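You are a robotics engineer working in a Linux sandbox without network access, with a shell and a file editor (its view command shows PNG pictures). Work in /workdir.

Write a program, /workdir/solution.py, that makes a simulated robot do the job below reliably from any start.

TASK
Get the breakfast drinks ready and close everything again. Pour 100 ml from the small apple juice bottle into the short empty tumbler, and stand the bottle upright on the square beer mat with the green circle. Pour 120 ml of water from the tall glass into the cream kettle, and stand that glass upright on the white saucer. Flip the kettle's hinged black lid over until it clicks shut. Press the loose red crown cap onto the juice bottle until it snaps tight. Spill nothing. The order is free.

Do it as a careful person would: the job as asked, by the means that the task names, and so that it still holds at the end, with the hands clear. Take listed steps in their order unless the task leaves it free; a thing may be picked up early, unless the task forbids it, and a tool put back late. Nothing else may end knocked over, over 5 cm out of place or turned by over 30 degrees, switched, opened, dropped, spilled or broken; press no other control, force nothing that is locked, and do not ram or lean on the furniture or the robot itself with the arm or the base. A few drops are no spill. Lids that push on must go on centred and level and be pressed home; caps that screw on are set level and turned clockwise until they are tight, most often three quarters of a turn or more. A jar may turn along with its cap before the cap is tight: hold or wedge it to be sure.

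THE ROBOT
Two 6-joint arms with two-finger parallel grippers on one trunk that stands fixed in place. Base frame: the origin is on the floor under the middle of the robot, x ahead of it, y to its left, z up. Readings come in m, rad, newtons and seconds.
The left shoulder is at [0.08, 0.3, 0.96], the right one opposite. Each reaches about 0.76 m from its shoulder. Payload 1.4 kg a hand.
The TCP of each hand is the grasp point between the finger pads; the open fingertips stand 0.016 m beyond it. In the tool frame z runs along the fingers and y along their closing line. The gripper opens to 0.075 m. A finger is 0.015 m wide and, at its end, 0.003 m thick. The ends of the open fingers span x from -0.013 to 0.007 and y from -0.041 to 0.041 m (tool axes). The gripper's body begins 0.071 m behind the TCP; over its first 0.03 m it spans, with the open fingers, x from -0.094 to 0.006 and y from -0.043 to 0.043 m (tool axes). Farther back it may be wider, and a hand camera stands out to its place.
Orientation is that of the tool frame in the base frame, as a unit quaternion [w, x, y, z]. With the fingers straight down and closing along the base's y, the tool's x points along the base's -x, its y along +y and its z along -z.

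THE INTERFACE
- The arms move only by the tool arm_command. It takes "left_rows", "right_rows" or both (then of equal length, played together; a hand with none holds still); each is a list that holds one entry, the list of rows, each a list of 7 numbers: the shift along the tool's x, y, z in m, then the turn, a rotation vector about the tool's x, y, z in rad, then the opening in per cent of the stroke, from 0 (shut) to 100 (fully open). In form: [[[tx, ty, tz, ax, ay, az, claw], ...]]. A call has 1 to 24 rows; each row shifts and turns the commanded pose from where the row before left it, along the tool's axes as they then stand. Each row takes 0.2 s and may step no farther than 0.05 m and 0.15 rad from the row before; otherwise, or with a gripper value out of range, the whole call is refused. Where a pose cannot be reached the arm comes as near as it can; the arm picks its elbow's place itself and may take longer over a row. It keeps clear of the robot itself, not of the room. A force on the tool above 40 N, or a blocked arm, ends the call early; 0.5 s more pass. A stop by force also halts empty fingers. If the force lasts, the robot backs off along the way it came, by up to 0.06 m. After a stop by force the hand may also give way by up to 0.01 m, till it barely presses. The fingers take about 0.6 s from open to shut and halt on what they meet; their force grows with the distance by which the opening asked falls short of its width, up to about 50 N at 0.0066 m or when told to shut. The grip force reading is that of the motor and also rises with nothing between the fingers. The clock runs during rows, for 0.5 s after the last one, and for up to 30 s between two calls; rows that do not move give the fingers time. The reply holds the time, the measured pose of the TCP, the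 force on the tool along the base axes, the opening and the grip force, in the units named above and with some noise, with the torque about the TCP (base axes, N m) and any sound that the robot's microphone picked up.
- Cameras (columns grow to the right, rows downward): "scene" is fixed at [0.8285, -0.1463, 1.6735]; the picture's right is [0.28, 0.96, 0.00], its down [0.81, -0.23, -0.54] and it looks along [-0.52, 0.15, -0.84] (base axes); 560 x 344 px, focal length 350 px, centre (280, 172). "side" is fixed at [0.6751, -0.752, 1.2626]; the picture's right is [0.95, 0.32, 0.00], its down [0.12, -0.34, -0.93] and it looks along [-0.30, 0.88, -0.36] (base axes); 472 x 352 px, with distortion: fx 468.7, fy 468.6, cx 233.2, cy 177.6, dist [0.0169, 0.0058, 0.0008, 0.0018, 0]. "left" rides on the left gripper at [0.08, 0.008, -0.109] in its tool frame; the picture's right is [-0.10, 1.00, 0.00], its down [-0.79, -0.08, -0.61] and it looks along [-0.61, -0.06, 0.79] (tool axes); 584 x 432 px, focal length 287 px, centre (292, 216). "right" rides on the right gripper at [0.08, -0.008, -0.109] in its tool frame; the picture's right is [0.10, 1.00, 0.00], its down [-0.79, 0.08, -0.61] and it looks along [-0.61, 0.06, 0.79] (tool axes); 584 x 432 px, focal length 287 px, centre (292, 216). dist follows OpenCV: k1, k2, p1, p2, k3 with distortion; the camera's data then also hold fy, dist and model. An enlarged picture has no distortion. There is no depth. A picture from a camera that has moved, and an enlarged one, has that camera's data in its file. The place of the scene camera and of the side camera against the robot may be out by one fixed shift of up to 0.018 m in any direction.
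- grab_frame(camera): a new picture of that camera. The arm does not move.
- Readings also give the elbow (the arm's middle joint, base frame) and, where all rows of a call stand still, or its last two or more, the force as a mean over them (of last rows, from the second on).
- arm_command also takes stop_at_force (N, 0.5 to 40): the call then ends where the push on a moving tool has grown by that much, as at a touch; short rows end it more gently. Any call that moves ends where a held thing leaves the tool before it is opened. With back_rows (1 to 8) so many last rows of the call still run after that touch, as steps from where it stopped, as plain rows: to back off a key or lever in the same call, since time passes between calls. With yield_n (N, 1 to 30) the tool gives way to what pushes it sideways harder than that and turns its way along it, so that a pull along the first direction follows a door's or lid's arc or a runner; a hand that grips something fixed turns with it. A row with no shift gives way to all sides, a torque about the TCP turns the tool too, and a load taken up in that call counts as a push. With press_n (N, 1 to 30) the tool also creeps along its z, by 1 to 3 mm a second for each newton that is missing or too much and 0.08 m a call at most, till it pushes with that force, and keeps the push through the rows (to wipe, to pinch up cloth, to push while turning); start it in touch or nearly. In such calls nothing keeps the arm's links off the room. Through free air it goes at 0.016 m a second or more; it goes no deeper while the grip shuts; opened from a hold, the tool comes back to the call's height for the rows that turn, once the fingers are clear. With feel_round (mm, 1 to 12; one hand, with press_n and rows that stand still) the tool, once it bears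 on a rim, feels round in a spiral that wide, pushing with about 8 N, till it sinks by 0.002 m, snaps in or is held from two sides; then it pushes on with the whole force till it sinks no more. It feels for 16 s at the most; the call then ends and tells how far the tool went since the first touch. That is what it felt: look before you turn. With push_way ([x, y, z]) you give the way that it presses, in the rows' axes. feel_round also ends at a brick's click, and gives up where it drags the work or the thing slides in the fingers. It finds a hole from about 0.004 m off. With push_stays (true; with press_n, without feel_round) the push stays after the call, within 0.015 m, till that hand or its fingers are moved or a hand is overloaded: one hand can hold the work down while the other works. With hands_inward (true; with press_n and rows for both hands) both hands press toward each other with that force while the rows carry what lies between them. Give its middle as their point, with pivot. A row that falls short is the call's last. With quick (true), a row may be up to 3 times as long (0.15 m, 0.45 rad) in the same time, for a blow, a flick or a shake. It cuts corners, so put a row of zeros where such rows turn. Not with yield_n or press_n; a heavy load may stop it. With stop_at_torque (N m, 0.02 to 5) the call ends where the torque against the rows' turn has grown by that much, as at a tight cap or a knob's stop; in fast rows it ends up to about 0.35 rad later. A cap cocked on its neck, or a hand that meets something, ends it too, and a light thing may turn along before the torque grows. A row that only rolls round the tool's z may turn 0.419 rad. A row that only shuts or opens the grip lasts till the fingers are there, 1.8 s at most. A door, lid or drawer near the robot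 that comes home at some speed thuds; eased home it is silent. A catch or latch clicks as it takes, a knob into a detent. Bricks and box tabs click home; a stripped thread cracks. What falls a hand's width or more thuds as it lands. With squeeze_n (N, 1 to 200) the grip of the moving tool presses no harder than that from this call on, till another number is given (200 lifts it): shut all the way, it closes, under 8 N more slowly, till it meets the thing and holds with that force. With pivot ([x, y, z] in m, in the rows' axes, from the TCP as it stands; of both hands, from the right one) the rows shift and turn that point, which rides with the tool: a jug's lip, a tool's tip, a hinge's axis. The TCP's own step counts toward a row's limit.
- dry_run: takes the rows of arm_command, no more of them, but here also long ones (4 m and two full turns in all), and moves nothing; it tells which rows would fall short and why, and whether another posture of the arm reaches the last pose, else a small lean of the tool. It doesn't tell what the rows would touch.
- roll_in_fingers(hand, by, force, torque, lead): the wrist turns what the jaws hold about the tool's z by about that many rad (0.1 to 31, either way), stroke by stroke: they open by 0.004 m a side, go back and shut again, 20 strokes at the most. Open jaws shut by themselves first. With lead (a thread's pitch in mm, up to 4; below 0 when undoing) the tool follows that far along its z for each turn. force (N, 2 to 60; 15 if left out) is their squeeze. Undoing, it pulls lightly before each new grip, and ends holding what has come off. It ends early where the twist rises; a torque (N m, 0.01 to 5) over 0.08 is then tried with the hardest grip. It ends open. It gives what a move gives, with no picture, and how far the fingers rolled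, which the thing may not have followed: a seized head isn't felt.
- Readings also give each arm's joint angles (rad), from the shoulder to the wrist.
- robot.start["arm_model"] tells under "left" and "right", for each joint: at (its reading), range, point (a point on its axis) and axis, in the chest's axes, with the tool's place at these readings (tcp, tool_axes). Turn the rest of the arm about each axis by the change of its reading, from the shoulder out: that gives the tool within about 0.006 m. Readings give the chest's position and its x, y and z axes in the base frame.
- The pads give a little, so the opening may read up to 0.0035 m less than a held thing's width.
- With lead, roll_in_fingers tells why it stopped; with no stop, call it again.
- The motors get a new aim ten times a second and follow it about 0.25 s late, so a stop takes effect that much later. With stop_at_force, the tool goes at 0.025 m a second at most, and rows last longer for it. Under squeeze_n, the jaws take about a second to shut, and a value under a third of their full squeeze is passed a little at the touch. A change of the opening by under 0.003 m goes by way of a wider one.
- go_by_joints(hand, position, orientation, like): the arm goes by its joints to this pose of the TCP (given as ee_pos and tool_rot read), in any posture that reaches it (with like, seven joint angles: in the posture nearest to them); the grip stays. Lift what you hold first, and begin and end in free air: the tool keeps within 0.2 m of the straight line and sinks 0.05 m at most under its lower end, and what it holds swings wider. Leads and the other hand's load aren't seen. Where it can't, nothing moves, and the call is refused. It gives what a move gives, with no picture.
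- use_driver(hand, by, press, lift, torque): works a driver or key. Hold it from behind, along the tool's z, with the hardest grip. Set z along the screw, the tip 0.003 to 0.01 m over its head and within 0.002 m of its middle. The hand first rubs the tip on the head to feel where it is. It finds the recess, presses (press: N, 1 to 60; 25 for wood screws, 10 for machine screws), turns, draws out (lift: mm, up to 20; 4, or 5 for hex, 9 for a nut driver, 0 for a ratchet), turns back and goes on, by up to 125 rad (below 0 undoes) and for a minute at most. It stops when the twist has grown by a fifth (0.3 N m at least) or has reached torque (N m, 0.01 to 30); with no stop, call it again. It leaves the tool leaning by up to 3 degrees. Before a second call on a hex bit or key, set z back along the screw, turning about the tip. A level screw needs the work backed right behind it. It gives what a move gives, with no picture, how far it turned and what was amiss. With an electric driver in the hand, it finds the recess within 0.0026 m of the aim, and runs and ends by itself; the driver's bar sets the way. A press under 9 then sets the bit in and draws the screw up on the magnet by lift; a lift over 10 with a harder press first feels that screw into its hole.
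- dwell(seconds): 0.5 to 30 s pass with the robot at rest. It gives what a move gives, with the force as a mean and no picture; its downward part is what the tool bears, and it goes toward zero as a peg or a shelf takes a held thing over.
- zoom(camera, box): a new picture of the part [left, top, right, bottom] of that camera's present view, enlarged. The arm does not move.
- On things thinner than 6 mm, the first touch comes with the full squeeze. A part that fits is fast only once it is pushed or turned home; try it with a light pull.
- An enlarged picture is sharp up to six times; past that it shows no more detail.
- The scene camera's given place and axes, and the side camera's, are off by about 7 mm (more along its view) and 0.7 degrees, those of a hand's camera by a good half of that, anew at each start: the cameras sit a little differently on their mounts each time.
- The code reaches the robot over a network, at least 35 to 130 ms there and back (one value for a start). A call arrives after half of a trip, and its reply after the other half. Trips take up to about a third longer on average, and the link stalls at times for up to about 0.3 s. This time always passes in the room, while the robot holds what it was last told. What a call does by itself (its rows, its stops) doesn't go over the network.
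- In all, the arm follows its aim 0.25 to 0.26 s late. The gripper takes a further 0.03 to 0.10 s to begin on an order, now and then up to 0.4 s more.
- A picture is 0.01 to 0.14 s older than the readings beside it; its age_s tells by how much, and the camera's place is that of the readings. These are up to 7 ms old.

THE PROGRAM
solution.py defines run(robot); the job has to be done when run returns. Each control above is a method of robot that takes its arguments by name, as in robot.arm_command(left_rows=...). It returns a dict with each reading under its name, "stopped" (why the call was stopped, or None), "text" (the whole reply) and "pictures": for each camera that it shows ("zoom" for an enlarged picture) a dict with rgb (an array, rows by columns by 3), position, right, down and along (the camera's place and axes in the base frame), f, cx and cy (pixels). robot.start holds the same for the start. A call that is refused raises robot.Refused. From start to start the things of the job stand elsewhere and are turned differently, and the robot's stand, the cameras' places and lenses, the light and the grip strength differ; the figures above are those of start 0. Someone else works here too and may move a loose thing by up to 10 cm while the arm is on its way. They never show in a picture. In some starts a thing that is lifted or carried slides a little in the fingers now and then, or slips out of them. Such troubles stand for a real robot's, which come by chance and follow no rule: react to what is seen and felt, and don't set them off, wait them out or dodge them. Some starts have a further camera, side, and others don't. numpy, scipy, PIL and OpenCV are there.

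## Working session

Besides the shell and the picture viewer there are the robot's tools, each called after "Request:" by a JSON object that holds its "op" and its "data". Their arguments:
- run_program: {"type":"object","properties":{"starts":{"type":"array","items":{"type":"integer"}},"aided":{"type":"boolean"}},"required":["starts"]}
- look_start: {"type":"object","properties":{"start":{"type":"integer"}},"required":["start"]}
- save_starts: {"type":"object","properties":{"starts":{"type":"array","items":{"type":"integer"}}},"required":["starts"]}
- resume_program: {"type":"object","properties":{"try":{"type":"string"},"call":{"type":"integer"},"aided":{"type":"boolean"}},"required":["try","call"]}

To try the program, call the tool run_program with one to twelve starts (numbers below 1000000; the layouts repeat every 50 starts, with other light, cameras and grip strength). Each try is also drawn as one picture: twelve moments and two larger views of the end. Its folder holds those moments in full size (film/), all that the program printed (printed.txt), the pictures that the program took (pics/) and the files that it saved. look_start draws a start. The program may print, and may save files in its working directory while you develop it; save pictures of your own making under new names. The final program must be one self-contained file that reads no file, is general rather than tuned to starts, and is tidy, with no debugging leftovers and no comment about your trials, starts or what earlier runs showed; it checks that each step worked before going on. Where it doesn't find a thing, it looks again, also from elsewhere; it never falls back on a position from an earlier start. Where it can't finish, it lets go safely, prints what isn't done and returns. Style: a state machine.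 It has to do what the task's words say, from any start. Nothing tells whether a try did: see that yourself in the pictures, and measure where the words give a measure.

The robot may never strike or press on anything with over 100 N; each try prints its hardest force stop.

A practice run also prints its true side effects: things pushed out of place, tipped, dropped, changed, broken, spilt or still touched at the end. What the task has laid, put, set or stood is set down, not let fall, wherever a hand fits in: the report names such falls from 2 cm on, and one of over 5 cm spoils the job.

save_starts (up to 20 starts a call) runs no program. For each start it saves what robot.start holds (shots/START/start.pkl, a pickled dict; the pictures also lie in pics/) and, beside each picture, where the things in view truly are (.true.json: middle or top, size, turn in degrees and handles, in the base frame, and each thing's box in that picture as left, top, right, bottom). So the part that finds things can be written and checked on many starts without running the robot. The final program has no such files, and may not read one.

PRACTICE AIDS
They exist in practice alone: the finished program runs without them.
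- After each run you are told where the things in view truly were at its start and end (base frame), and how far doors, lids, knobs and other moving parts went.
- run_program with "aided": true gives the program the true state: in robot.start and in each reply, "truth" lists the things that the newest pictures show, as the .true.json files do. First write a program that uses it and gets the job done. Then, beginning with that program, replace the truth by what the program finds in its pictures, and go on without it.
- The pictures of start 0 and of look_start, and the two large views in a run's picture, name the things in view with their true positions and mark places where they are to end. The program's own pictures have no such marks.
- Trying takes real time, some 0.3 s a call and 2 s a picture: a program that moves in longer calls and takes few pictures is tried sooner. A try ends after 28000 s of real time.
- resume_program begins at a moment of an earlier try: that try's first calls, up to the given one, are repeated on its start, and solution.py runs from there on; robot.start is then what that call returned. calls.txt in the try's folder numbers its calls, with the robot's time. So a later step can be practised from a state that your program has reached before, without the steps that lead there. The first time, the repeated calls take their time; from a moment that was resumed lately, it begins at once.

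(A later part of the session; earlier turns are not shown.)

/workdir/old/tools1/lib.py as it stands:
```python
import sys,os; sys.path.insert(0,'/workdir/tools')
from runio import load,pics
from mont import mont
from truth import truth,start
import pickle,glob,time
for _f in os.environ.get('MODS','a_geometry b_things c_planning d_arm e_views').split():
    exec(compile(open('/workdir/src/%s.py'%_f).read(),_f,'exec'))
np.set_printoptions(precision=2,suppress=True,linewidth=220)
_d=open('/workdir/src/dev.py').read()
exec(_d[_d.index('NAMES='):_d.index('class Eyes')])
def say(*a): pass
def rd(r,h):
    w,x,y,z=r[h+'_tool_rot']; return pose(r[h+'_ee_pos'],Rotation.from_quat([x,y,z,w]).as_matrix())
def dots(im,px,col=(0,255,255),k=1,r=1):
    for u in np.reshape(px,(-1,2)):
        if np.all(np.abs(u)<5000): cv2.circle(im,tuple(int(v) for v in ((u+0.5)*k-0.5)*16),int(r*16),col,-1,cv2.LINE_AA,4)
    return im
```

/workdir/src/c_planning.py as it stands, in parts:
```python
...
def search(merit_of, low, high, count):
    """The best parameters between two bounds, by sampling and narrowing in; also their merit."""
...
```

```bash
cd /workdir; cat src/c_planning.py
```

```text
# ---------------------------------------------------------------------------------------------------------------
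# Planning: every choice of a pose or a path is the one with the most room to things, robot and joint limits.
# ---------------------------------------------------------------------------------------------------------------

AMPLE, TIGHT, LEAST_MERIT = 0.035, 0.006, -0.02
GRIP_DEPTH = 0.005
APPROACH = 0.085
HOVER = 0.06
DROOP = 0.045
CLUTTER_HEIGHT = 0.15
ROBOT_POSTS = [[-0.05, 0, 0.035, 0, 2, 0], [0.06, 0.3, 0.05, 0, 0.99, 0], [0.06, -0.3, 0.05, 0, 0.99, 0]]
GRIPS = {"bottle": [(15, 0.084), (21, 0.082), (27, 0.084), (32, 0.088)],
         "glass": [(20, 0.08), (27, 0.08), (10, 0.11), (15, 0.095), (25, 0.095), (35, 0.1), (45, 0.11)]}
CAP_PITCHES = rad([0, 12, 20])
CAP_OPENING = 0.05


def balls_in_hand(name, grip):
    """The balls of a vessel in the tool frame; grip is the vessel's pose in that frame."""
    balls = VESSELS[name].balls()
    return np.column_stack([apply(grip, balls[:, :3]), balls[:, 3]])


def post_distance(centres, radii, posts):
    posts = np.asarray(posts, np.float32)
    centres = centres.astype(np.float32)[..., None, :]
    out = np.hypot(centres[..., 0] - posts[:, 0], centres[..., 1] - posts[:, 1]) - posts[:, 2]
    over = np.maximum(posts[:, 3] - centres[..., 2], centres[..., 2] - posts[:, 4])
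    distance = np.hypot(np.maximum(out, 0), np.maximum(over, 0)) + np.minimum(np.maximum(out, over), 0) - posts[:, 5]
    return (distance.min(-1) - radii).min(-1)


class Space:
    """What one arm has to keep clear of. The table beyond x = far counts as cluttered."""

    def __init__(self, chain, posts, far):
        self.chain, self.posts, self.far = chain, ROBOT_POSTS + posts, far

    def room(self, tools, balls, load=NO_BALLS, resting=False, reaching_down=0):
        """Least distance for each tool pose. A resting load and the first few balls may touch the table."""
        joints, slack = self.chain.solve(tools.reshape(-1, 4, 4))
        room = np.minimum(slack * 0.2, 0.1)
        on_tool = np.vstack([balls, load])
        reachable = np.flatnonzero(slack > 0)
        for part in np.array_split(reachable, len(reachable) // 300 + 1):
            centres, radii = self.chain.balls(joints[part], on_tool)
            x, y, z = np.moveaxis(centres, -1, 0)
            floor = z - TABLE_Z
            floor[:, :reaching_down] = 1
            if resting:
                floor[:, len(balls):len(on_tool)] = 1
            crossbar = np.hypot(np.maximum(x - 0.15, 0), np.maximum(z - 0.865, 0))
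            clutter = np.maximum(np.minimum(self.far - x, 0.65 - np.abs(y)), z - TABLE_Z - CLUTTER_HEIGHT)
            fixed = (np.minimum.reduce([floor + 0.008, crossbar, clutter + 0.01]) - radii).min(-1)
            shoulder, elbow, _, _ = self.chain.links(joints[part])
            along = unit(elbow - shoulder)[:, None]
            offset = centres[:, :len(on_tool)] - shoulder[:, None]
            offset -= along * np.clip((offset * along).sum(-1, keepdims=True), 0, UPPER_ARM)
            own = (np.linalg.norm(offset, axis=-1) - on_tool[:, 3]).min(-1) - 0.045
            room[part] = np.minimum.reduce([room[part], fixed, own, post_distance(centres, radii, self.posts)])
        return room.reshape(tools.shape[:-2])

    def route(self, start, goal, balls, load=NO_BALLS):
        """The poses of a short, free path, or None. With a load the tool goes straight and turns about the vertical."""
        rng, level = np.random.default_rng(0), len(load) > 0
        ends = self.room(np.array([start, goal]), balls, load)

        def poses_of(corners):
            if level:
                return densify(corners, 0.015, 0.1)
            joints = self.chain.joints(np.array(corners))
            counts = (np.abs(np.diff(joints, axis=0)) @ [30, 30, 25, 15, 12, 8]).astype(int) + 2
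            return self.chain.tool(np.vstack([np.linspace(a, b, n) for a, b, n in zip(joints, joints[1:], counts)]))

        def shortfall(poses):
            wanted = np.full(len(poses), 0.03)
            for end, room in zip((start, goal), ends):
                distance, angle = gap_between(poses, end)
                wanted = np.minimum(wanted, room - 0.003 + 0.15 * (distance + 0.1 * angle))
            if np.abs(np.diff(self.chain.joints(poses), axis=0)).max(initial=0) > 0.6:
                return 1.0
            return (wanted - self.room(poses, balls, load)).max()

        def raised(frame, height):
            return shifted(frame, UP * max(0, height - frame[2, 3]))

        heights = max(start[2, 3], goal[2, 3]) + np.array([0, 0.04, 0.08, 0.13, 0.19])
        paths = [[start, goal]] + [[start, raised(start, h), raised(goal, h), goal] for h in heights]
        middles = blend(start, goal, rng.uniform(0.1, 0.9, 800))
        turns = rng.normal(0, 0.45, (800, 3)) * (UP if level else 1)
        middles = pose(middles[:, :3, 3] + rng.normal([-0.03, 0, 0.06], [0.1, 0.1, 0.07], (800, 3)),
                       rot(turns) @ middles[:, :3, :3])
        for middle in middles[self.room(middles, balls, load) > 0.03][:90]:
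            first, last = (raised(end, min(middle[2, 3], end[2, 3] + rng.uniform(-0.1, 0.25))) for end in (start, goal))
            paths.append([start, first, middle, last, goal])
        paths.sort(key=lambda path: np.dot([1, 0.1], np.sum(gap_between(np.array(path[:-1]), np.array(path[1:])), 1)))
        best, least = None, 0.018
        for poses in (poses_of(path) for path in paths if self.chain.solve(np.array(path[1:-1] or [goal]))[1].min() > 0):
            lack = shortfall(poses)
            if lack <= 0:
                return poses
            if lack < least:
                best, least = poses, lack
        return best


def worth(room):
    """What a clearance is worth: no more once it is ample, and much less once it is tight."""
    return np.minimum(room, AMPLE) + 3 * np.minimum(room - TIGHT, 0)


def search(merit_of, low, high, count):
    """The best parameters between two bounds, by sampling and narrowing in; also their merit."""
    rng = np.random.default_rng(0)
    low, high = np.array(low, float), np.array(high, float)
    samples = rng.uniform(low, high, (count, len(low)))
    for spread in (0.08, 0.04, 0.02):
        best = samples[np.argsort(-merit_of(samples))[:12]]
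        samples = np.vstack([best, np.repeat(best, 20, 0) + rng.normal(0, spread, (240, len(low))) * (high - low)])
        samples = np.clip(samples, low, high)
    merits = merit_of(samples)
    return samples[merits.argmax()], merits.max()


def side_grip(pitch, height):
    """A vessel's pose in the tool frame when it is gripped from the side at this height."""
    axes = tool_axes(0, pitch)
    return np.linalg.inv(pose(UP * height + GRIP_DEPTH * axes[:, 2], axes))


def top_grip(pitch):
    """The cap's pose in the tool frame when it is gripped from above, with the fingertips on the table."""
    return pose([-0.003, 0, FINGER_END - 0.0015], rot_about(1, np.pi + pitch))


def standing_tools(place, grip, yaws):
    """Tool poses that hold a thing upright at a place."""
    return pose(place, rot_about(2, yaws)) @ np.linalg.inv(grip)


def plan_stand(space, name, place, grip):
    """The best tool pose at a standing vessel, the shift to where the open hand is clear of it, and the merit."""
    vessel = VESSELS[name]
    yaws, slopes = (grid.ravel() for grid in np.meshgrid(rad(np.arange(-130, 131, 5.0)), [0.3, 0.8, 1.6, 4.0]))
    tools = standing_tools(place, grip, yaws)
    over_top = place[2] + vessel.height + 0.045 - tools[:, 2, 3]
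    aways = (UP * slopes[:, None] - heading(yaws)) * np.minimum(APPROACH, over_top / slopes)[:, None]
    outward = shifted(tools[:, None], np.linspace(0, 1, 5)[:, None] * aways[:, None])
    upward = shifted(tools[:, None], np.array([0, HOVER / 2, HOVER])[:, None] * UP)
    room = np.minimum.reduce([
        space.room(outward, hand_balls()).min(1),
        space.room(upward, hand_balls(2 * vessel.radius), balls_in_hand(name, grip), resting=True).min(1),
        post_distance(apply(outward, BODY_BALLS[:, :3]), BODY_BALLS[:, 3], posts_of(name, pose(place), None)).min(1) + 0.012])
    merit = worth(room) - 0.003 * np.abs(space.chain.joints(tools)[:, 4]) - 0.001 * np.abs(slopes - 0.8)
    best = merit.argmax()
    return tools[best], aways[best], merit[best]


def plan_cap(space, place, grip):
    """The best tool pose that holds the cap level at a place; also its merit."""
    tools = standing_tools(place, grip, rad(np.arange(-180, 180, 5.0)))
    room = space.room(shifted(tools[:, None], np.array([0, 0.025, 0.05])[:, None] * UP), hand_balls(CAP_OPENING), reaching_down=6)
    merit = np.minimum(room.min(1), AMPLE) - 0.003 * np.abs(space.chain.joints(tools)[:, 5])
    return tools[merit.argmax()], merit.max()


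def plan_capping(table):
    """The merit, the hand and the grip that serve best to take the cap and set it on; upright fingers are preferred."""
    mouth, options = table.place("bottle") + VESSELS["bottle"].height * UP, []
    for hand in SIDE:
        for pitch in CAP_PITCHES:
            grip = top_grip(pitch)
            merit = min(plan_cap(table.space(hand, ["cap"]), table.place("cap"), grip)[1],
                        plan_cap(table.space(hand, ["cap", "bottle"]), mouth, grip)[1])
            options.append((merit - 0.05 * pitch, (merit, hand, grip)))
    return max(options, key=lambda option: option[0])[1]


class Pour:
    """Poses of a vessel that tilts toward a receiver, with its lip over the receiver once it is ready to flow.

    way: the direction of the tilt; turn: the hand's yaw from it; gap: the lip's height over the rim; aside: how far
    the stream falls beside the middle; unwind: how far the hand yaws back as the vessel comes upright.
    The stream is thrown the farther the more the vessel tilts. As drips fall behind it, it is aimed as far
    ahead as a margin to the rim allows.
    """

    LOWERING, RIM_MARGIN = rad(12), 0.038

    def __init__(self, drink, place, choice, merit=None):
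        self.drink, self.place, self.choice, self.merit = drink, place, choice, merit
        self.vessel, self.receiver = VESSELS[drink.vessel], VESSELS[drink.receiver]
        self.way, self.turn, self.gap, self.aside, self.unwind = np.moveaxis(choice, -1, 0)

    def vessel_pose(self, tilt):
        toward, across, ready = heading(self.way), heading(self.way + np.pi / 2), self.drink.ready_tilt

        def axes_at(angle, spin):
            return rot(across * np.asarray(angle)[..., None]) @ rot_about(2, self.way + self.turn + spin)

        flowing = np.maximum(tilt, ready)
        lip = self.vessel.mouth * heading(-self.turn) + self.vessel.height * UP
        over = self.receiver.height + self.gap + 0.03 * np.maximum(1 / np.tan(flowing), 0)
        thrown = np.interp(flowing, rad([66, 90]), [0.07, 0.225]) * np.sqrt(2 * self.gap / 9.81)
        ahead = self.receiver.bores[-1] - self.RIM_MARGIN - np.abs(self.aside) / 3 - thrown
        aim = self.place + ahead[..., None] * toward + self.aside[..., None] * across + over[..., None] * UP
        foot = aim - (axes_at(flowing, 0) @ lip[..., None])[..., 0]
        lift = np.asarray(np.interp(tilt, [0, ready - self.LOWERING, ready], [0.05, 0.025, 0]))
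        return pose(foot + lift[..., None] * UP, axes_at(tilt, self.unwind * np.clip(1 - tilt / ready, 0, 1)))


def stream_room(drink, grip, turns):
    """How far the hand keeps from the stream, for each of its turns from the direction of the tilt."""
    vessel = VESSELS[drink.vessel]
    balls, lips = hand_balls(2 * vessel.radius), vessel.mouth * heading(-turns) + vessel.height * UP
    axes = rot_about(1, drink.most_tilt - rad(8)) @ rot_about(2, turns)
    ahead, aside, above = np.moveaxis((apply(np.linalg.inv(grip), balls[:, :3]) - lips[:, None]) @ np.swapaxes(axes, 1, 2), -1, 0)
    distances = np.linalg.norm([np.minimum(ahead - 0.012, 0), aside, np.maximum(above, 0)], axis=0) - balls[:, 3]
    return distances.min(-1) - 0.45 * vessel.mouth


def plan_pour(space, drink, place, grip, former=None):
    """The best way to pour from a held vessel into the receiver at a place, or the former way while that is as good."""
    ready, most = drink.ready_tilt, drink.most_tilt
    tilts = np.array([0, ready - Pour.LOWERING, 0, ready / 3, 2 * ready / 3, ready, (ready + most) / 2, most])
    drooping = np.arange(len(tilts)) < 2
    balls, load = hand_balls(2 * VESSELS[drink.vessel].radius), balls_in_hand(drink.vessel, grip)
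    leeway = 0.8 * (VESSELS[drink.receiver].bores[-1] - 0.028)

    def merit_of(choices):
        tools = Pour(drink, place, choices[:, None]).vessel_pose(tilts) @ np.linalg.inv(grip)
        joints, slack = space.chain.solve(tools[:, 2:])
        good = (slack.min(1) > 0) & (np.abs(np.diff(joints, axis=1)).max((1, 2)) < 1.2)
        room = np.full(len(choices), -0.2)
        room[good] = (space.room(shifted(tools[good], -DROOP * drooping[:, None] * UP), balls, load) + 0.02 * drooping).min(1)
        _, turn, gap, aside, unwind = choices.T
        return (worth(np.minimum(room, 0.022)) + 0.017 + np.minimum(stream_room(drink, grip, turn) - 0.009, 0)
                - 0.12 * (gap - 0.02) - 0.15 * np.abs(aside) - 0.025 * np.abs(np.cos(turn))
                - 0.003 * np.abs(joints[:, -1, 4]) - 0.003 * np.abs(unwind))

    if former and merit_of(former.choice[None])[0] > min(former.merit - 0.002, 0.015):
        return Pour(drink, place, former.choice, former.merit)
    return Pour(drink, place, *search(merit_of, [-np.pi, rad(-130), 0.015, -leeway, -0.8], [np.pi, rad(130), 0.18, leeway, 0.8], 4000))


def plan_transfer(table, drink):
    """The merit, the hand and the side grip that serve best to take, pour and set down a vessel."""
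    name, options = drink.vessel, []
    places = [table.place(name), table.seat(drink.stand)]
    for hand in SIDE:
        free = table.space(hand, [name])
        for pitch, height in GRIPS[name]:
            grip = side_grip(rad(pitch), height)
            ends = [plan_stand(table.space(hand, [name] + table.under(place)), name, place, grip)[2] for place in places]
            options.append((ends, hand, grip, free))
    best = (-np.inf, None, None)
    for ends, hand, grip, free in sorted(options, key=lambda option: -min(option[0])):
        if 0.8 * min(ends) + 0.2 * AMPLE > best[0] + 0.002:
            merits = ends + [plan_pour(free, drink, table.place(drink.receiver), grip).merit]
            best = max(best, (0.8 * min(merits) + 0.2 * np.mean(merits), hand, grip), key=lambda option: option[0])
    return best


def lid_stroke(kettle, choice, angles):
    """Tool poses whose shut fingertips lie on the lid's top at these angles.

    choice: the touched spot (from the hinge, to the side), the tool's yaw and pitch at first and at last, its roll.
    """
    reach, aside, yaw, pitch, last_yaw, last_pitch, roll = np.moveaxis(choice, -1, 0)
    done = np.clip(1 - angles / LID_OPEN, 0, 1)
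    axes = tool_axes(yaw + done * (last_yaw - yaw), pitch + done * (last_pitch - pitch), roll)
    lid, spot = lid_frame(kettle, angles), np.stack([-reach, aside, 0 * reach + LID_TOP + 0.004], -1)
    return lid @ pose(spot, np.swapaxes(lid[..., :3, :3], -1, -2) @ axes) @ pose([0.003, 0, 0.004 - FINGER_END])


def plan_lid(space, kettle):
    """The best stroke that folds the lid shut, in a space without the lid; also its merit."""
    angles = np.r_[LID_BEHIND, np.linspace(LID_OPEN, 0, 5)]
    to_lid = np.linalg.inv(lid_frame(kettle, np.minimum(angles, LID_OPEN)))
    balls = hand_balls(0)[4:]
    lid = [[-LID_MIDDLE, 0, LID_RADIUS, LID_TOP - LID_THICKNESS, LID_TOP, 0], [*LID_KNOB[:2], 0.013, 0, 0.028, 0]]

    def merit_of(choices):
        tools = lid_stroke(kettle, choices[:, None], angles)
        joints, slack = space.chain.solve(tools)
        good = (slack.min(1) > 0) & (np.abs(np.diff(joints, axis=1)).max((1, 2)) < 0.7)
        room = np.full(len(choices), -0.2)
        from_lid = post_distance(apply(to_lid @ tools[good], balls[:, :3]), balls[:, 3], lid)
        room[good] = np.minimum(space.room(tools[good], balls) + 0.01, from_lid + 0.012).min(1)
        reach, aside, yaw, pitch, last_yaw, last_pitch, roll = choices.T
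        on_lid = np.minimum(LID_RADIUS - np.hypot(reach - LID_MIDDLE, aside), np.hypot(reach + LID_KNOB[0], aside) - 0.008)
        return (np.minimum(room, AMPLE) + 2 * np.minimum(on_lid - 0.018, 0) + 0.2 * reach + 0.006 * np.sin(last_pitch)
                - 0.004 * (np.abs(last_yaw - yaw) + np.abs(last_pitch - pitch)) - 0.001 * np.abs(roll))

    return search(merit_of, [0.055, -0.036, -1.9, -0.1, -1.9, 0.3, -1.9], [0.095, 0.036, 1.9, 1.5, 1.9, 1.5, 1.9], 5000)


def plan_lookout(space, camera, balls, points, blockers, former):
    """A tool pose from which the hand's camera sees the points well and otherwise than from the former places."""
    middle = points.mean(0)

    def cameras_of(choices):
        way, rise, distance, roll = choices.T
        axes = tool_axes(way, rise, roll)
        return pose(middle - distance[:, None] * axes[..., 2], axes @ rot_about(0, -0.35))

    def merit_of(choices):
        cameras = cameras_of(choices)
        room = space.room(cameras @ np.linalg.inv(camera), balls)
        eyes = cameras[room > 0, :3, 3]
        rays, to_balls = points - eyes[:, None], blockers[:, :3] - eyes[:, None]
        ahead = unit(rays) @ np.swapaxes(to_balls, 1, 2)
        crossed = (to_balls ** 2).sum(-1)[:, None] - ahead ** 2 < blockers[:, 3] ** 2
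        hidden = np.ones(len(choices))
        hidden[room > 0] = (crossed & (ahead > 0) & (ahead < np.linalg.norm(rays, axis=-1)[..., None])).any(-1).mean(-1)
        way, rise, distance, roll = choices.T
        glare = np.clip(np.cos(way) * np.cos(rise) - 0.35, 0, 1)
        repeated = sum(np.exp(-np.linalg.norm(cameras[:, :3, 3] - place, axis=-1) / 0.15) for place in former)
        return 60 * np.minimum(room - AMPLE, 0) - 2 * hidden - glare - repeated - 0.7 * np.abs(rise - 0.8) - 0.5 * distance

    choice, merit = search(merit_of, [-np.pi, 0.45, 0.25, -np.pi], [np.pi, 1.35, 0.75, np.pi], 8000)
    return cameras_of(choice[None])[0] @ np.linalg.inv(camera), merit
```

```bash
cd /workdir; grep -n -E "snap|press|lower|mouth|STATE.*cap|capped" runs/045_start25/out.txt | cut -c1-200 | head -80; cat /tmp/c1.py
```

```text
211:[207] STATE take_cap cap t 270.6
230:[223] STATE carry_cap cap t 283.7
234:[227] STATE aim_cap cap t 286.5
235:[228]       lower 0.032 model [-0.1, -0.3, 33.1] true cap-mouth ([-3.0, 1.0, 34.0], 1, 0)
236:[229]       mouth  [1.8, -1.0, 0.0] q 0.79 seen 0.66 err [2.6, 1.4] cap err [3.7, 1.1, -0.9, 'tilt 0.5/1']
237:[230]       lower 0.022 model [0.3, -0.0, 23.4] true cap-mouth ([-1.0, 1.0, 24.0], 1, 0)
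238:[231]       mouth  [-0.2, -0.8, 0.0] q 0.77 seen 0.58 err [2.4, 0.6] cap err [3.9, 0.3, -0.6, 'tilt 0.4/1']
239:[232]       lower 0.014 model [-0.6, -0.1, 13.7] true cap-mouth ([-2.0, 1.0, 15.0], 1, 0)
240:[233]       lower 0.009 model [-0.1, 0.5, 8.4] true cap-mouth ([-1.0, 1.0, 9.0], 1, 0)
241:[234]       lower 0.005 model [0.5, 0.2, 5.6] true cap-mouth ([-1.0, 1.0, 7.0], 1, 0)
242:[235]       lower 0.003 model [-0.6, -0.6, 2.6] true cap-mouth ([-2.0, 0.0, 3.0], 1, 0)
243:[236]       lower 0.003 model [-0.7, 0.2, 2.0] true cap-mouth ([-2.0, 0.0, 3.0], 1, 0)
244:[237]       lower 0.003 model [-0.6, -0.4, 1.7] true cap-mouth ([-2.0, 0.0, 3.0], 1, 0)
245:[238]       lower 0.003 model [-0.2, 0.6, 2.4] true cap-mouth ([-1.0, 0.0, 3.0], 1, 0)
246:[238] STATE press_cap cap t 297.2
247:[239]       lower -0.006 model [1.5, -0.2, -4.1] true cap-mouth ([0.0, 0.0, -3.0], 1, 0)
248:[240]       press 2 model [-0.0, -0.4, 0.0] true cap-mouth ([0.0, 0.0, -3.0], 1, 0)
249:[241]       press 4 model [0.1, -0.3, -0.1] true cap-mouth ([0.0, 0.0, -3.0], 1, 0)
250:[242]       press 6 model [0.0, -0.5, -0.1] true cap-mouth ([0.0, 0.0, -3.0], 1, 0)
251:[243]       press 8 model [0.1, -0.3, -0.0] true cap-mouth ([0.0, 0.0, -3.0], 1, 0)
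253:[246] STATE aim_cap cap t 309.3
254:[247]       lower 0.032 model [0.3, -0.0, 34.8] true cap-mouth ([-1.0, 0.0, 32.0], 1, 0)
255:[248]       mouth  [2.2, -0.2, -0.0] q 0.59 seen 0.67 err [4.6, 0.4] cap err [3.7, 0.5, -1.4, 'tilt 0.5/1']
256:[249]       lower 0.022 model [0.7, -0.1, 20.7] true cap-mouth ([2.0, 0.0, 18.0], 1, 0)
257:[250]       mouth  [0.0, -0.2, 0.0] q 0.70 seen 0.54 err [4.6, 0.2] cap err [3.3, 0.3, -1.5, 'tilt 0.5/1']
258:[251]       lower 0.014 model [0.3, -0.1, 15.9] true cap-mouth ([1.0, 0.0, 13.0], 1, 0)
259:[252]       lower 0.009 model [-1.0, 0.2, 6.6] true cap-mouth ([0.0, 0.0, 3.0], 1, 0)
260:[253]       lower 0.005 model [-0.7, -0.2, 5.0] true cap-mouth ([0.0, 0.0, 2.0], 1, 0)
261:[254]       lower 0.003 model [0.4, -0.3, 3.4] true cap-mouth ([2.0, 0.0, -0.0], 1, 0)
262:[255]       lower 0.003 model [0.6, 0.5, 3.6] true cap-mouth ([2.0, 0.0, -0.0], 1, 0)
263:[256]       lower 0.003 model [0.5, 0.1, 3.6] true cap-mouth ([2.0, 0.0, -0.0], 1, 0)
264:[257]       lower 0.003 model [0.5, 0.1, 3.6] true cap-mouth ([1.0, 0.0, -0.0], 1, 0)
265:[257] STATE press_cap cap t 320.0
266:[258]    REPLY arm_command None ['heard: snap']
267:[258]       lower -0.006 model [-1.0, -0.1, -1.1] true cap-mouth ([0.0, 0.0, -4.0], 1, 0)
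268:[259]       press 2 model [0.2, -0.6, -0.2] true cap-mouth ([0.0, -1.0, -4.0], 1, 0)
269:[262]    capped ([0.0, 0.0, -4.0], 0, 0)
270:[262] STATE clear_hands cap t 327.2
271:[264] STATE choose cap t 331.2
import sys,glob,re
for pat in sys.argv[1:]:
  for r in sorted(glob.glob('/workdir/runs/'+pat)):
    L=open(r+'/out.txt').read().split('\n'); prev=None; cur=None; out=[]
    for l in L:
        if 'lower 0.003' in l: prev=l.split('model')[1].replace('true cap-mouth','T').replace('.0,',',').replace('.0]',']'); n=cur
        if 'lower -0.006' in l: cur=[prev,l.split('model')[1].replace('true cap-mouth','T').replace('.0,',',').replace('.0]',']'),0,'']; out.append(cur)
        m=re.search(r' press (\d+) model',l)
        if m: cur[2]=m[1]
        if 'heard: snap' in l and cur: cur[3]='SNAP'
    for c in out: print(r[-11:].replace('start',''),'%-42s ->%-42s'%(c[0],c[1]),c[2],c[3])
```

```bash
cd /workdir; python3 /tmp/c1.py '045_*' '028_*' '020_*' 2>/dev/null | cut -c1-150; ls runs | sed 's/_start.*//' | sort | uniq -c | tr '\n' ' '
```

```text
045_18  [-0.1, 0.1, 1.7] T ([-1, 0, 2], 1, 0)     -> [-0.1, 0.2, 0.1] T ([-1, 0, -0], 1, 0)    8 SNAP
045_24  [-0.1, -0.3, 2.8] T ([-2, 0, 5], 1, 0)    -> [0.1, 0.9, -2.7] T ([-2, 1, -0], 1, 0)    8 
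045_24  [0.1, 0.3, 2.7] T ([0, -1, 3], 1, 0)      -> [2.4, -0.2, 0.2] T ([2, -1, -0], 1, 0)    14 SNAP
045_25  [-0.2, 0.6, 2.4] T ([-1, 0, 3], 1, 0)     -> [1.5, -0.2, -4.1] T ([0, 0, -3], 1, 0)    8 SNAP
045_25  [0.5, 0.1, 3.6] T ([1, 0, -0], 1, 0)      -> [-1, -0.1, -1.1] T ([0, 0, -4], 1, 0)     2 
045_27  [1.4, 0.1, 4] T ([0, -1, 4], 2, 0)        -> [-0.1, -0.9, -3.1] T ([-1, -1, -3], 2, 0) 8 SNAP
045_28  [0.1, -0.2, 2.9] T ([-1, 0, 4], 1, 0)     -> [1.2, -0.2, -4.2] T ([0, 0, -3], 1, 0)    8 SNAP
045_29  [0.2, -0.1, 3.9] T ([-1, 0, 5], 0, 0)     -> [3.9, -0.3, -1.2] T ([0, 0, -1], 1, 1)    8 SNAP
/045_3  [0, 0, 2.5] T ([-1, -1, 2], 1, 0)         -> [4.1, 1.9, 0.5] T ([1, 0, -1], 2, 1)      8 SNAP
045_30  [-0, 0, 3] T ([0, 0, 2], 1, 0)            -> [1.3, -0.2, 0.7] T ([1, 0, -0], 1, 0)     8 SNAP
045_31  [0.1, 0.2, 2.8] T ([-2, 0, 4], 2, 0)      -> [-0.1, -0.5, -1] T ([-2, 0, -0], 2, 0)    8 SNAP
045_33  [-0.2, 0.3, 1.2] T ([0, 2, 3], 1, 0)      -> [-0, 0.2, -2] T ([0, 1, 1], 1, 0)         8 
045_33  [-0.3, -0.3, 1.7] T ([-1, 0, 2], 1, 0)    -> [0.7, -0.2, -3.2] T ([0, 0, -3], 1, 0)    8 
045_33  [0.1, 0.1, 4.1] T ([-1, -2, 1], 1, 0)     -> [5.2, 2.8, 2.4] T ([1, 0, -1], 2, 2)      6 SNAP
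045_34  [0.5, -0.1, 3.6] T ([1, 1, 7], 1, 0)      -> [1.6, -0.8, -3] T ([2, 1, 1], 1, 0)       8 
045_34  [-0.2, -0.3, 3.7] T ([-1, 0, 4], 1, 0)    -> [2.3, -0.3, -0.4] T ([2, 0, 1], 2, 0)     16 
045_34  [-0.3, -0.2, 2.3] T ([-1, 0, 3], 1, 0)    -> [0.4, -0.1, -3.4] T ([-1, 0, -3], 0, 0)   8 
045_34  [0.3, -0.3, 3.3] T ([0, -1, -0], 1, 0)    -> [2.4, 0.4, -0.1] T ([1, 0, -4], 1, 0)     8 SNAP
/045_5  [0, 0.1, 2.9] T ([-1, 0, 3], 1, 0)        -> [5.2, -1.4, -0.5] T ([1, -1, -1], 2, 2)   8 SNAP
/020_1  [0.3, 0.1, 3.1] T ([1, 0, 4], 1, 0)       -> [2.5, 0.1, -0.5] T ([3, 0, -0], 1, 0)     12 SNAP
020_17  [0.7, 0.2, 3.2] T ([1, 1, 2], 0, 0)       -> [-0, -0.7, -2.1] T ([0, 1, -3], 0, 0)     8 SNAP
020_20  [-0.1, 0.3, 2.8] T ([-2, 0, 4], 1, 0)     -> [0.8, 0.3, -0.6] T ([-1, 1, -0], 1, 0)    8 SNAP
020_22  [-0.2, -0.3, 1.9] T ([0, -2, -0], 1, 0)   -> [1.4, 0, 1.6] T ([1, -1, -0], 1, 0)       8 
020_22  [-0.5, 0.2, 2.6] T ([-2, 1, 3], 1, 0)     -> [1.5, -0.2, 0.1] T ([-1, 1, -1], 0, 1)    10 SNAP
020_26  [-0.1, -0.2, 2.8] T ([0, 0, 3], 1, 0)     -> [0.4, -0, -3.3] T ([1, 0, -3], 1, 0)      8 SNAP
020_29  [-0.2, -0.2, 2] T ([-2, 1, 3], 1, 0)      -> [1.6, -0, -4.6] T ([0, 0, -3], 1, 0)      8 
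020_29  [-0.2, 0, 3.6] T ([1, -1, -0], 1, 0)      -> [0.1, -0.2, 2.6] T ([1, -1, -0], 1, 0)    6 SNAP
/020_3  [0.1, -0, 1.6] T ([0, 0, 2], 2, 0)        -> [0.6, 0.3, -3.1] T ([0, 0, -3], 2, 0)     8 SNAP
020_34  [0.3, 0.1, 4.4] T ([1, 0, 6], 1, 0)       -> [-0.4, 0.5, -4.7] T ([0, 1, -3], 1, 0)    6 SNAP
/020_5  [-0.3, 0.1, 2.9] T ([0, 1, 3], 1, 0)      -> [0.6, 0.5, -3.6] T ([1, 1, -3], 1, 0)     8 SNAP
/020_9  [1.6, -0.2, 6.4] T ([0, -1, 7], 1, 0)     -> [1.2, 0.4, -3.2] T ([-1, 0, -3], 1, 0)    8 
/020_9  [0.6, 0.1, 3.4] T ([2, -1, -0], 2, 0)     -> [0.6, -0.1, 3] T ([2, -1, 1], 1, 0)       8 
/020_9  [0.1, 0.6, 6.7] T ([1, 0, 7], 3, 0)       -> [1.3, -0.6, 0] T ([2, 0, -0], 2, 0)       16 SNAP
      1 003       1 004       3 005       3 006       3 007       6 008       1 009       3 010       2 011       3 012       3 013       5 014      12 015       3 016       8 017      12 018       8 019      10 020       1 021       1 022       1 023       1 024       1 025      10 026       1 027       1 028       1 029       1 030       1 031       1 032       1 033       1 034       1 035       1 036       1 037       1 038       1 039       1 040       1 041       1 042       1 043       1 044      12 045 
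```

```bash
cd /workdir; grep -l "MOVED" runs/0[12]*/out.txt runs/04*/out.txt 2>/dev/null | wc -l; grep -h "MOVED" runs/02[0-8]*/out.txt runs/045*/out.txt | cut -c1-150 | head -20; for r in runs/045_* runs/026_* runs/020_*; do echo -n "$r "; grep -E " level (bottle|glass)" $r/out.txt | head -3 | sed -E 's/.*level (\w+) +\[([^]]*)\] [0-9.]+ ([0-9.]+) ml q ([0-9.]+) seen ([0-9.]+) rival ([0-9.]+)/\1 \3 q\4 r\6/' | tr '\n' '|'; echo; done; cat /tmp/f1.py
```

```text
27
[246]    !!! MOVED highball glass [0.545, 0.047, 0.821] [0.547, 0.046, 0.842] go_by_joints
[247]    !!! MOVED highball glass [0.547, 0.046, 0.842] [0.545, 0.047, 0.858] go_by_joints
[248]    !!! MOVED highball glass [0.545, 0.047, 0.858] [0.545, 0.047, 0.879] go_by_joints
[254]    !!! MOVED highball glass [0.545, 0.047, 0.879] [0.421, -0.282, 1.079] arm_command
[256]    !!! MOVED highball glass [0.421, -0.282, 1.079] [0.446, -0.234, 0.98] arm_command
[257]    !!! MOVED highball glass [0.446, -0.234, 0.98] [0.452, -0.242, 1.011] go_by_joints
[259]    !!! MOVED highball glass [0.452, -0.242, 1.013] [0.456, -0.241, 1.016] go_by_joints
[260]    !!! MOVED highball glass [0.456, -0.241, 1.016] [0.457, -0.238, 1.011] go_by_joints
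[264]    !!! MOVED highball glass [0.459, -0.234, 0.995] [0.457, -0.241, 1.02] arm_command
[265]    !!! MOVED highball glass [0.457, -0.241, 1.02] [0.425, -0.28, 1.073] arm_command
[275]    !!! MOVED highball glass [0.425, -0.28, 1.073] [0.452, -0.245, 1.026] arm_command
[277]    !!! MOVED highball glass [0.452, -0.245, 1.026] [0.455, -0.24, 1.018] go_by_joints
[278]    !!! MOVED highball glass [0.455, -0.24, 1.018] [0.457, -0.237, 1.011] go_by_joints
[282]    !!! MOVED highball glass [0.459, -0.234, 0.994] [0.453, -0.232, 0.99] arm_command
[283]    !!! MOVED highball glass [0.453, -0.232, 0.99] [0.455, -0.239, 1.006] go_by_joints
[284]    !!! MOVED highball glass [0.455, -0.239, 1.006] [0.424, -0.279, 1.072] arm_command
[294]    !!! MOVED highball glass [0.423, -0.279, 1.073] [0.453, -0.244, 1.024] arm_command
[296]    !!! MOVED highball glass [0.453, -0.244, 1.024] [0.455, -0.24, 1.018] go_by_joints
[297]    !!! MOVED highball glass [0.455, -0.24, 1.018] [0.456, -0.238, 1.012] go_by_joints
[301]    !!! MOVED highball glass [0.46, -0.234, 0.996] [0.453, -0.232, 0.99] arm_command
runs/045_start18 bottle 220.2 q0.47 r0.51|glass 194.5 q0.77 r0.19|glass 49.6 q0.00 r0.00|
runs/045_start24 bottle 220.2 q0.69 r0.33|glass 195.7 q0.81 r0.32|glass 111.8 q0.71 r0.35|
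runs/045_start25 bottle 100.3 q0.00 r0.00|bottle 216.7 q0.60 r0.68|glass 120.4 q0.00 r0.00|
runs/045_start27 bottle 100.3 q0.00 r0.00|bottle 218.1 q0.58 r0.55|glass 120.4 q0.00 r0.00|
runs/045_start28 bottle 220.5 q0.61 r0.39|glass 196.3 q0.80 r0.23|glass 91.1 q0.66 r0.24|
runs/045_start29 bottle 220.5 q0.63 r0.41|glass 195.7 q0.79 r0.36|glass 106.0 q0.65 r0.59|
runs/045_start3 bottle 217.7 q0.68 r0.49|glass 196.9 q0.78 r0.59|glass 52.4 q0.00 r0.00|
runs/045_start30 bottle 100.3 q0.00 r0.00|bottle 100.3 q0.00 r0.00|bottle 221.2 q0.64 r0.52|
runs/045_start31 bottle 100.3 q0.00 r0.00|bottle 218.5 q0.51 r0.58|glass 196.9 q0.88 r0.59|
runs/045_start33 bottle 220.5 q0.64 r0.40|glass 194.5 q0.79 r0.28|glass 100.2 q0.77 r0.18|
runs/045_start34 bottle 100.3 q0.00 r0.00|bottle 217.4 q0.59 r0.44|glass 195.1 q0.80 r0.30|
runs/045_start5 bottle 217.7 q0.67 r0.43|glass 195.7 q0.84 r0.22|glass 50.7 q0.00 r0.00|
runs/026_start0 bottle 100.3 q0.00 r0.00|bottle 218.1 q0.61 r0.43|glass 120.4 q0.00 r0.00|
runs/026_start12 bottle 220.2 q0.70 r0.32|glass 194.5 q0.70 r0.36|
runs/026_start15 bottle 218.8 q0.61 r0.45|glass 196.9 q0.81 r0.62|
runs/026_start16 bottle 217.4 q0.66 r0.49|glass 198.1 q0.78 r0.63|glass 53.5 q0.00 r0.00|
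runs/026_start18 bottle 220.2 q0.47 r0.51|glass 194.5 q0.77 r0.19|glass 49.6 q0.00 r0.00|
runs/026_start2 bottle 219.9 q0.58 r0.34|glass 197.5 q0.79 r0.40|
runs/026_start20 bottle 100.3 q0.00 r0.00|bottle 217.4 q0.57 r0.49|glass 197.5 q0.86 r0.60|
runs/026_start23 bottle 219.9 q0.66 r0.38|glass 196.3 q0.77 r0.52|glass 107.2 q0.72 r0.47|
runs/026_start6 bottle 220.2 q0.62 r0.47|glass 193.9 q0.71 r0.32|
runs/026_start7 bottle 220.9 q0.60 r0.60|glass 196.9 q0.79 r0.30|glass 106.6 q0.64 r0.74|
runs/020_start1 bottle 216.3 q0.68 r0.64|glass 193.9 q0.78 r0.54|glass 99.1 q0.65 r0.83|
runs/020_start17 bottle 215.9 q0.62 r0.51|glass 194.5 q0.82 r0.53|glass 107.2 q0.68 r0.67|
runs/020_start20 bottle 213.0 q0.52 r0.95|bottle 217.0 q0.43 r0.78|bottle 217.7 q0.47 r0.66|
runs/020_start22 bottle 217.7 q0.66 r0.31|glass 193.9 q0.72 r0.49|glass 103.1 q0.70 r0.41|
runs/020_start26 bottle 217.7 q0.66 r0.57|glass 193.3 q0.66 r0.45|glass 106.6 q0.63 r0.49|
runs/020_start29 bottle 217.0 q0.62 r0.44|glass 193.3 q0.78 r0.36|glass 100.2 q0.65 r0.38|
runs/020_start3 bottle 216.7 q0.62 r0.46|glass 192.7 q0.76 r0.60|glass 80.2 q0.53 r0.90|
runs/020_start34 bottle 217.4 q0.57 r0.32|glass 193.3 q0.74 r0.37|glass 107.2 q0.70 r0.43|
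runs/020_start5 bottle 217.0 q0.67 r0.34|glass 193.9 q0.80 r0.28|glass 49.0 q0.00 r0.00|
runs/020_start9 bottle 219.9 q0.62 r0.67|glass 198.7 q0.79 r0.64|glass 54.1 q0.00 r0.00|
exec(open('/workdir/tools/lib.py').read())
import re
def dump(*a,**k): pass
for p in sorted(glob.glob('/workdir/runs/'+sys.argv[1])):
    run=os.path.basename(p); out=run+' '
    for e in dumps(run,'final'):
        name=e['name']; T=things_of(TRUE)
        def say(*a): global line; line=a[-1]
        out+='| %s told %.1f c %.1f:'%(name[0],e['poured'],e['content'])
        for v in e['views']:
            r=read_volume(name,e['frame'],[v],(30,160),e['blockers']); w=line.split(); val=float(w[1])
            d=v.camera[:3,3]-e['frame'][:3,3]
            out+=' %s%.1f%s(z%.0f)'%(v.name[0],val if name=='tumbler' else e['content']-val,'' if r else '?',np.degrees(np.arctan2(np.hypot(*d[:2]),d[2])))
    print(out)
```

```bash
cd /workdir; python3 - <<'E'
import glob,re,numpy as np
for f in sorted(glob.glob('runs/*/out.txt')):
    for l in open(f):
        m=re.search(r'MOVED (.*?) \[(.*?)\] \[(.*?)\]',l)
        if m:
            a,b=(np.array(eval(m[i])) for i in (2,3))
            if abs(a[2]-b[2])<0.003 and a[2]<0.85 and np.linalg.norm(a-b)>0.012: print(f,l.strip()[:150])
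E
ls runs/045_start3; cat runs/045_start3/printed.txt; ls runs/045_start3/film | head -20
```

```text
calls.txt
dump.pkl
film
film.png
log.pkl
out.txt
pics
printed.txt
solution.py
Trouble with the glass: the glass slipped in the fingers
All done.
Poured 102 ml of 100 ml into the tumbler.
Poured 122 ml of 120 ml into the kettle.
00_0s.png
01_22s.png
02_46s.png
03_85s.png
04_108s.png
05_128s.png
06_163s.png
07_195s.png
08_245s.png
09_306s.png
10_365s.png
11_443s.png
```

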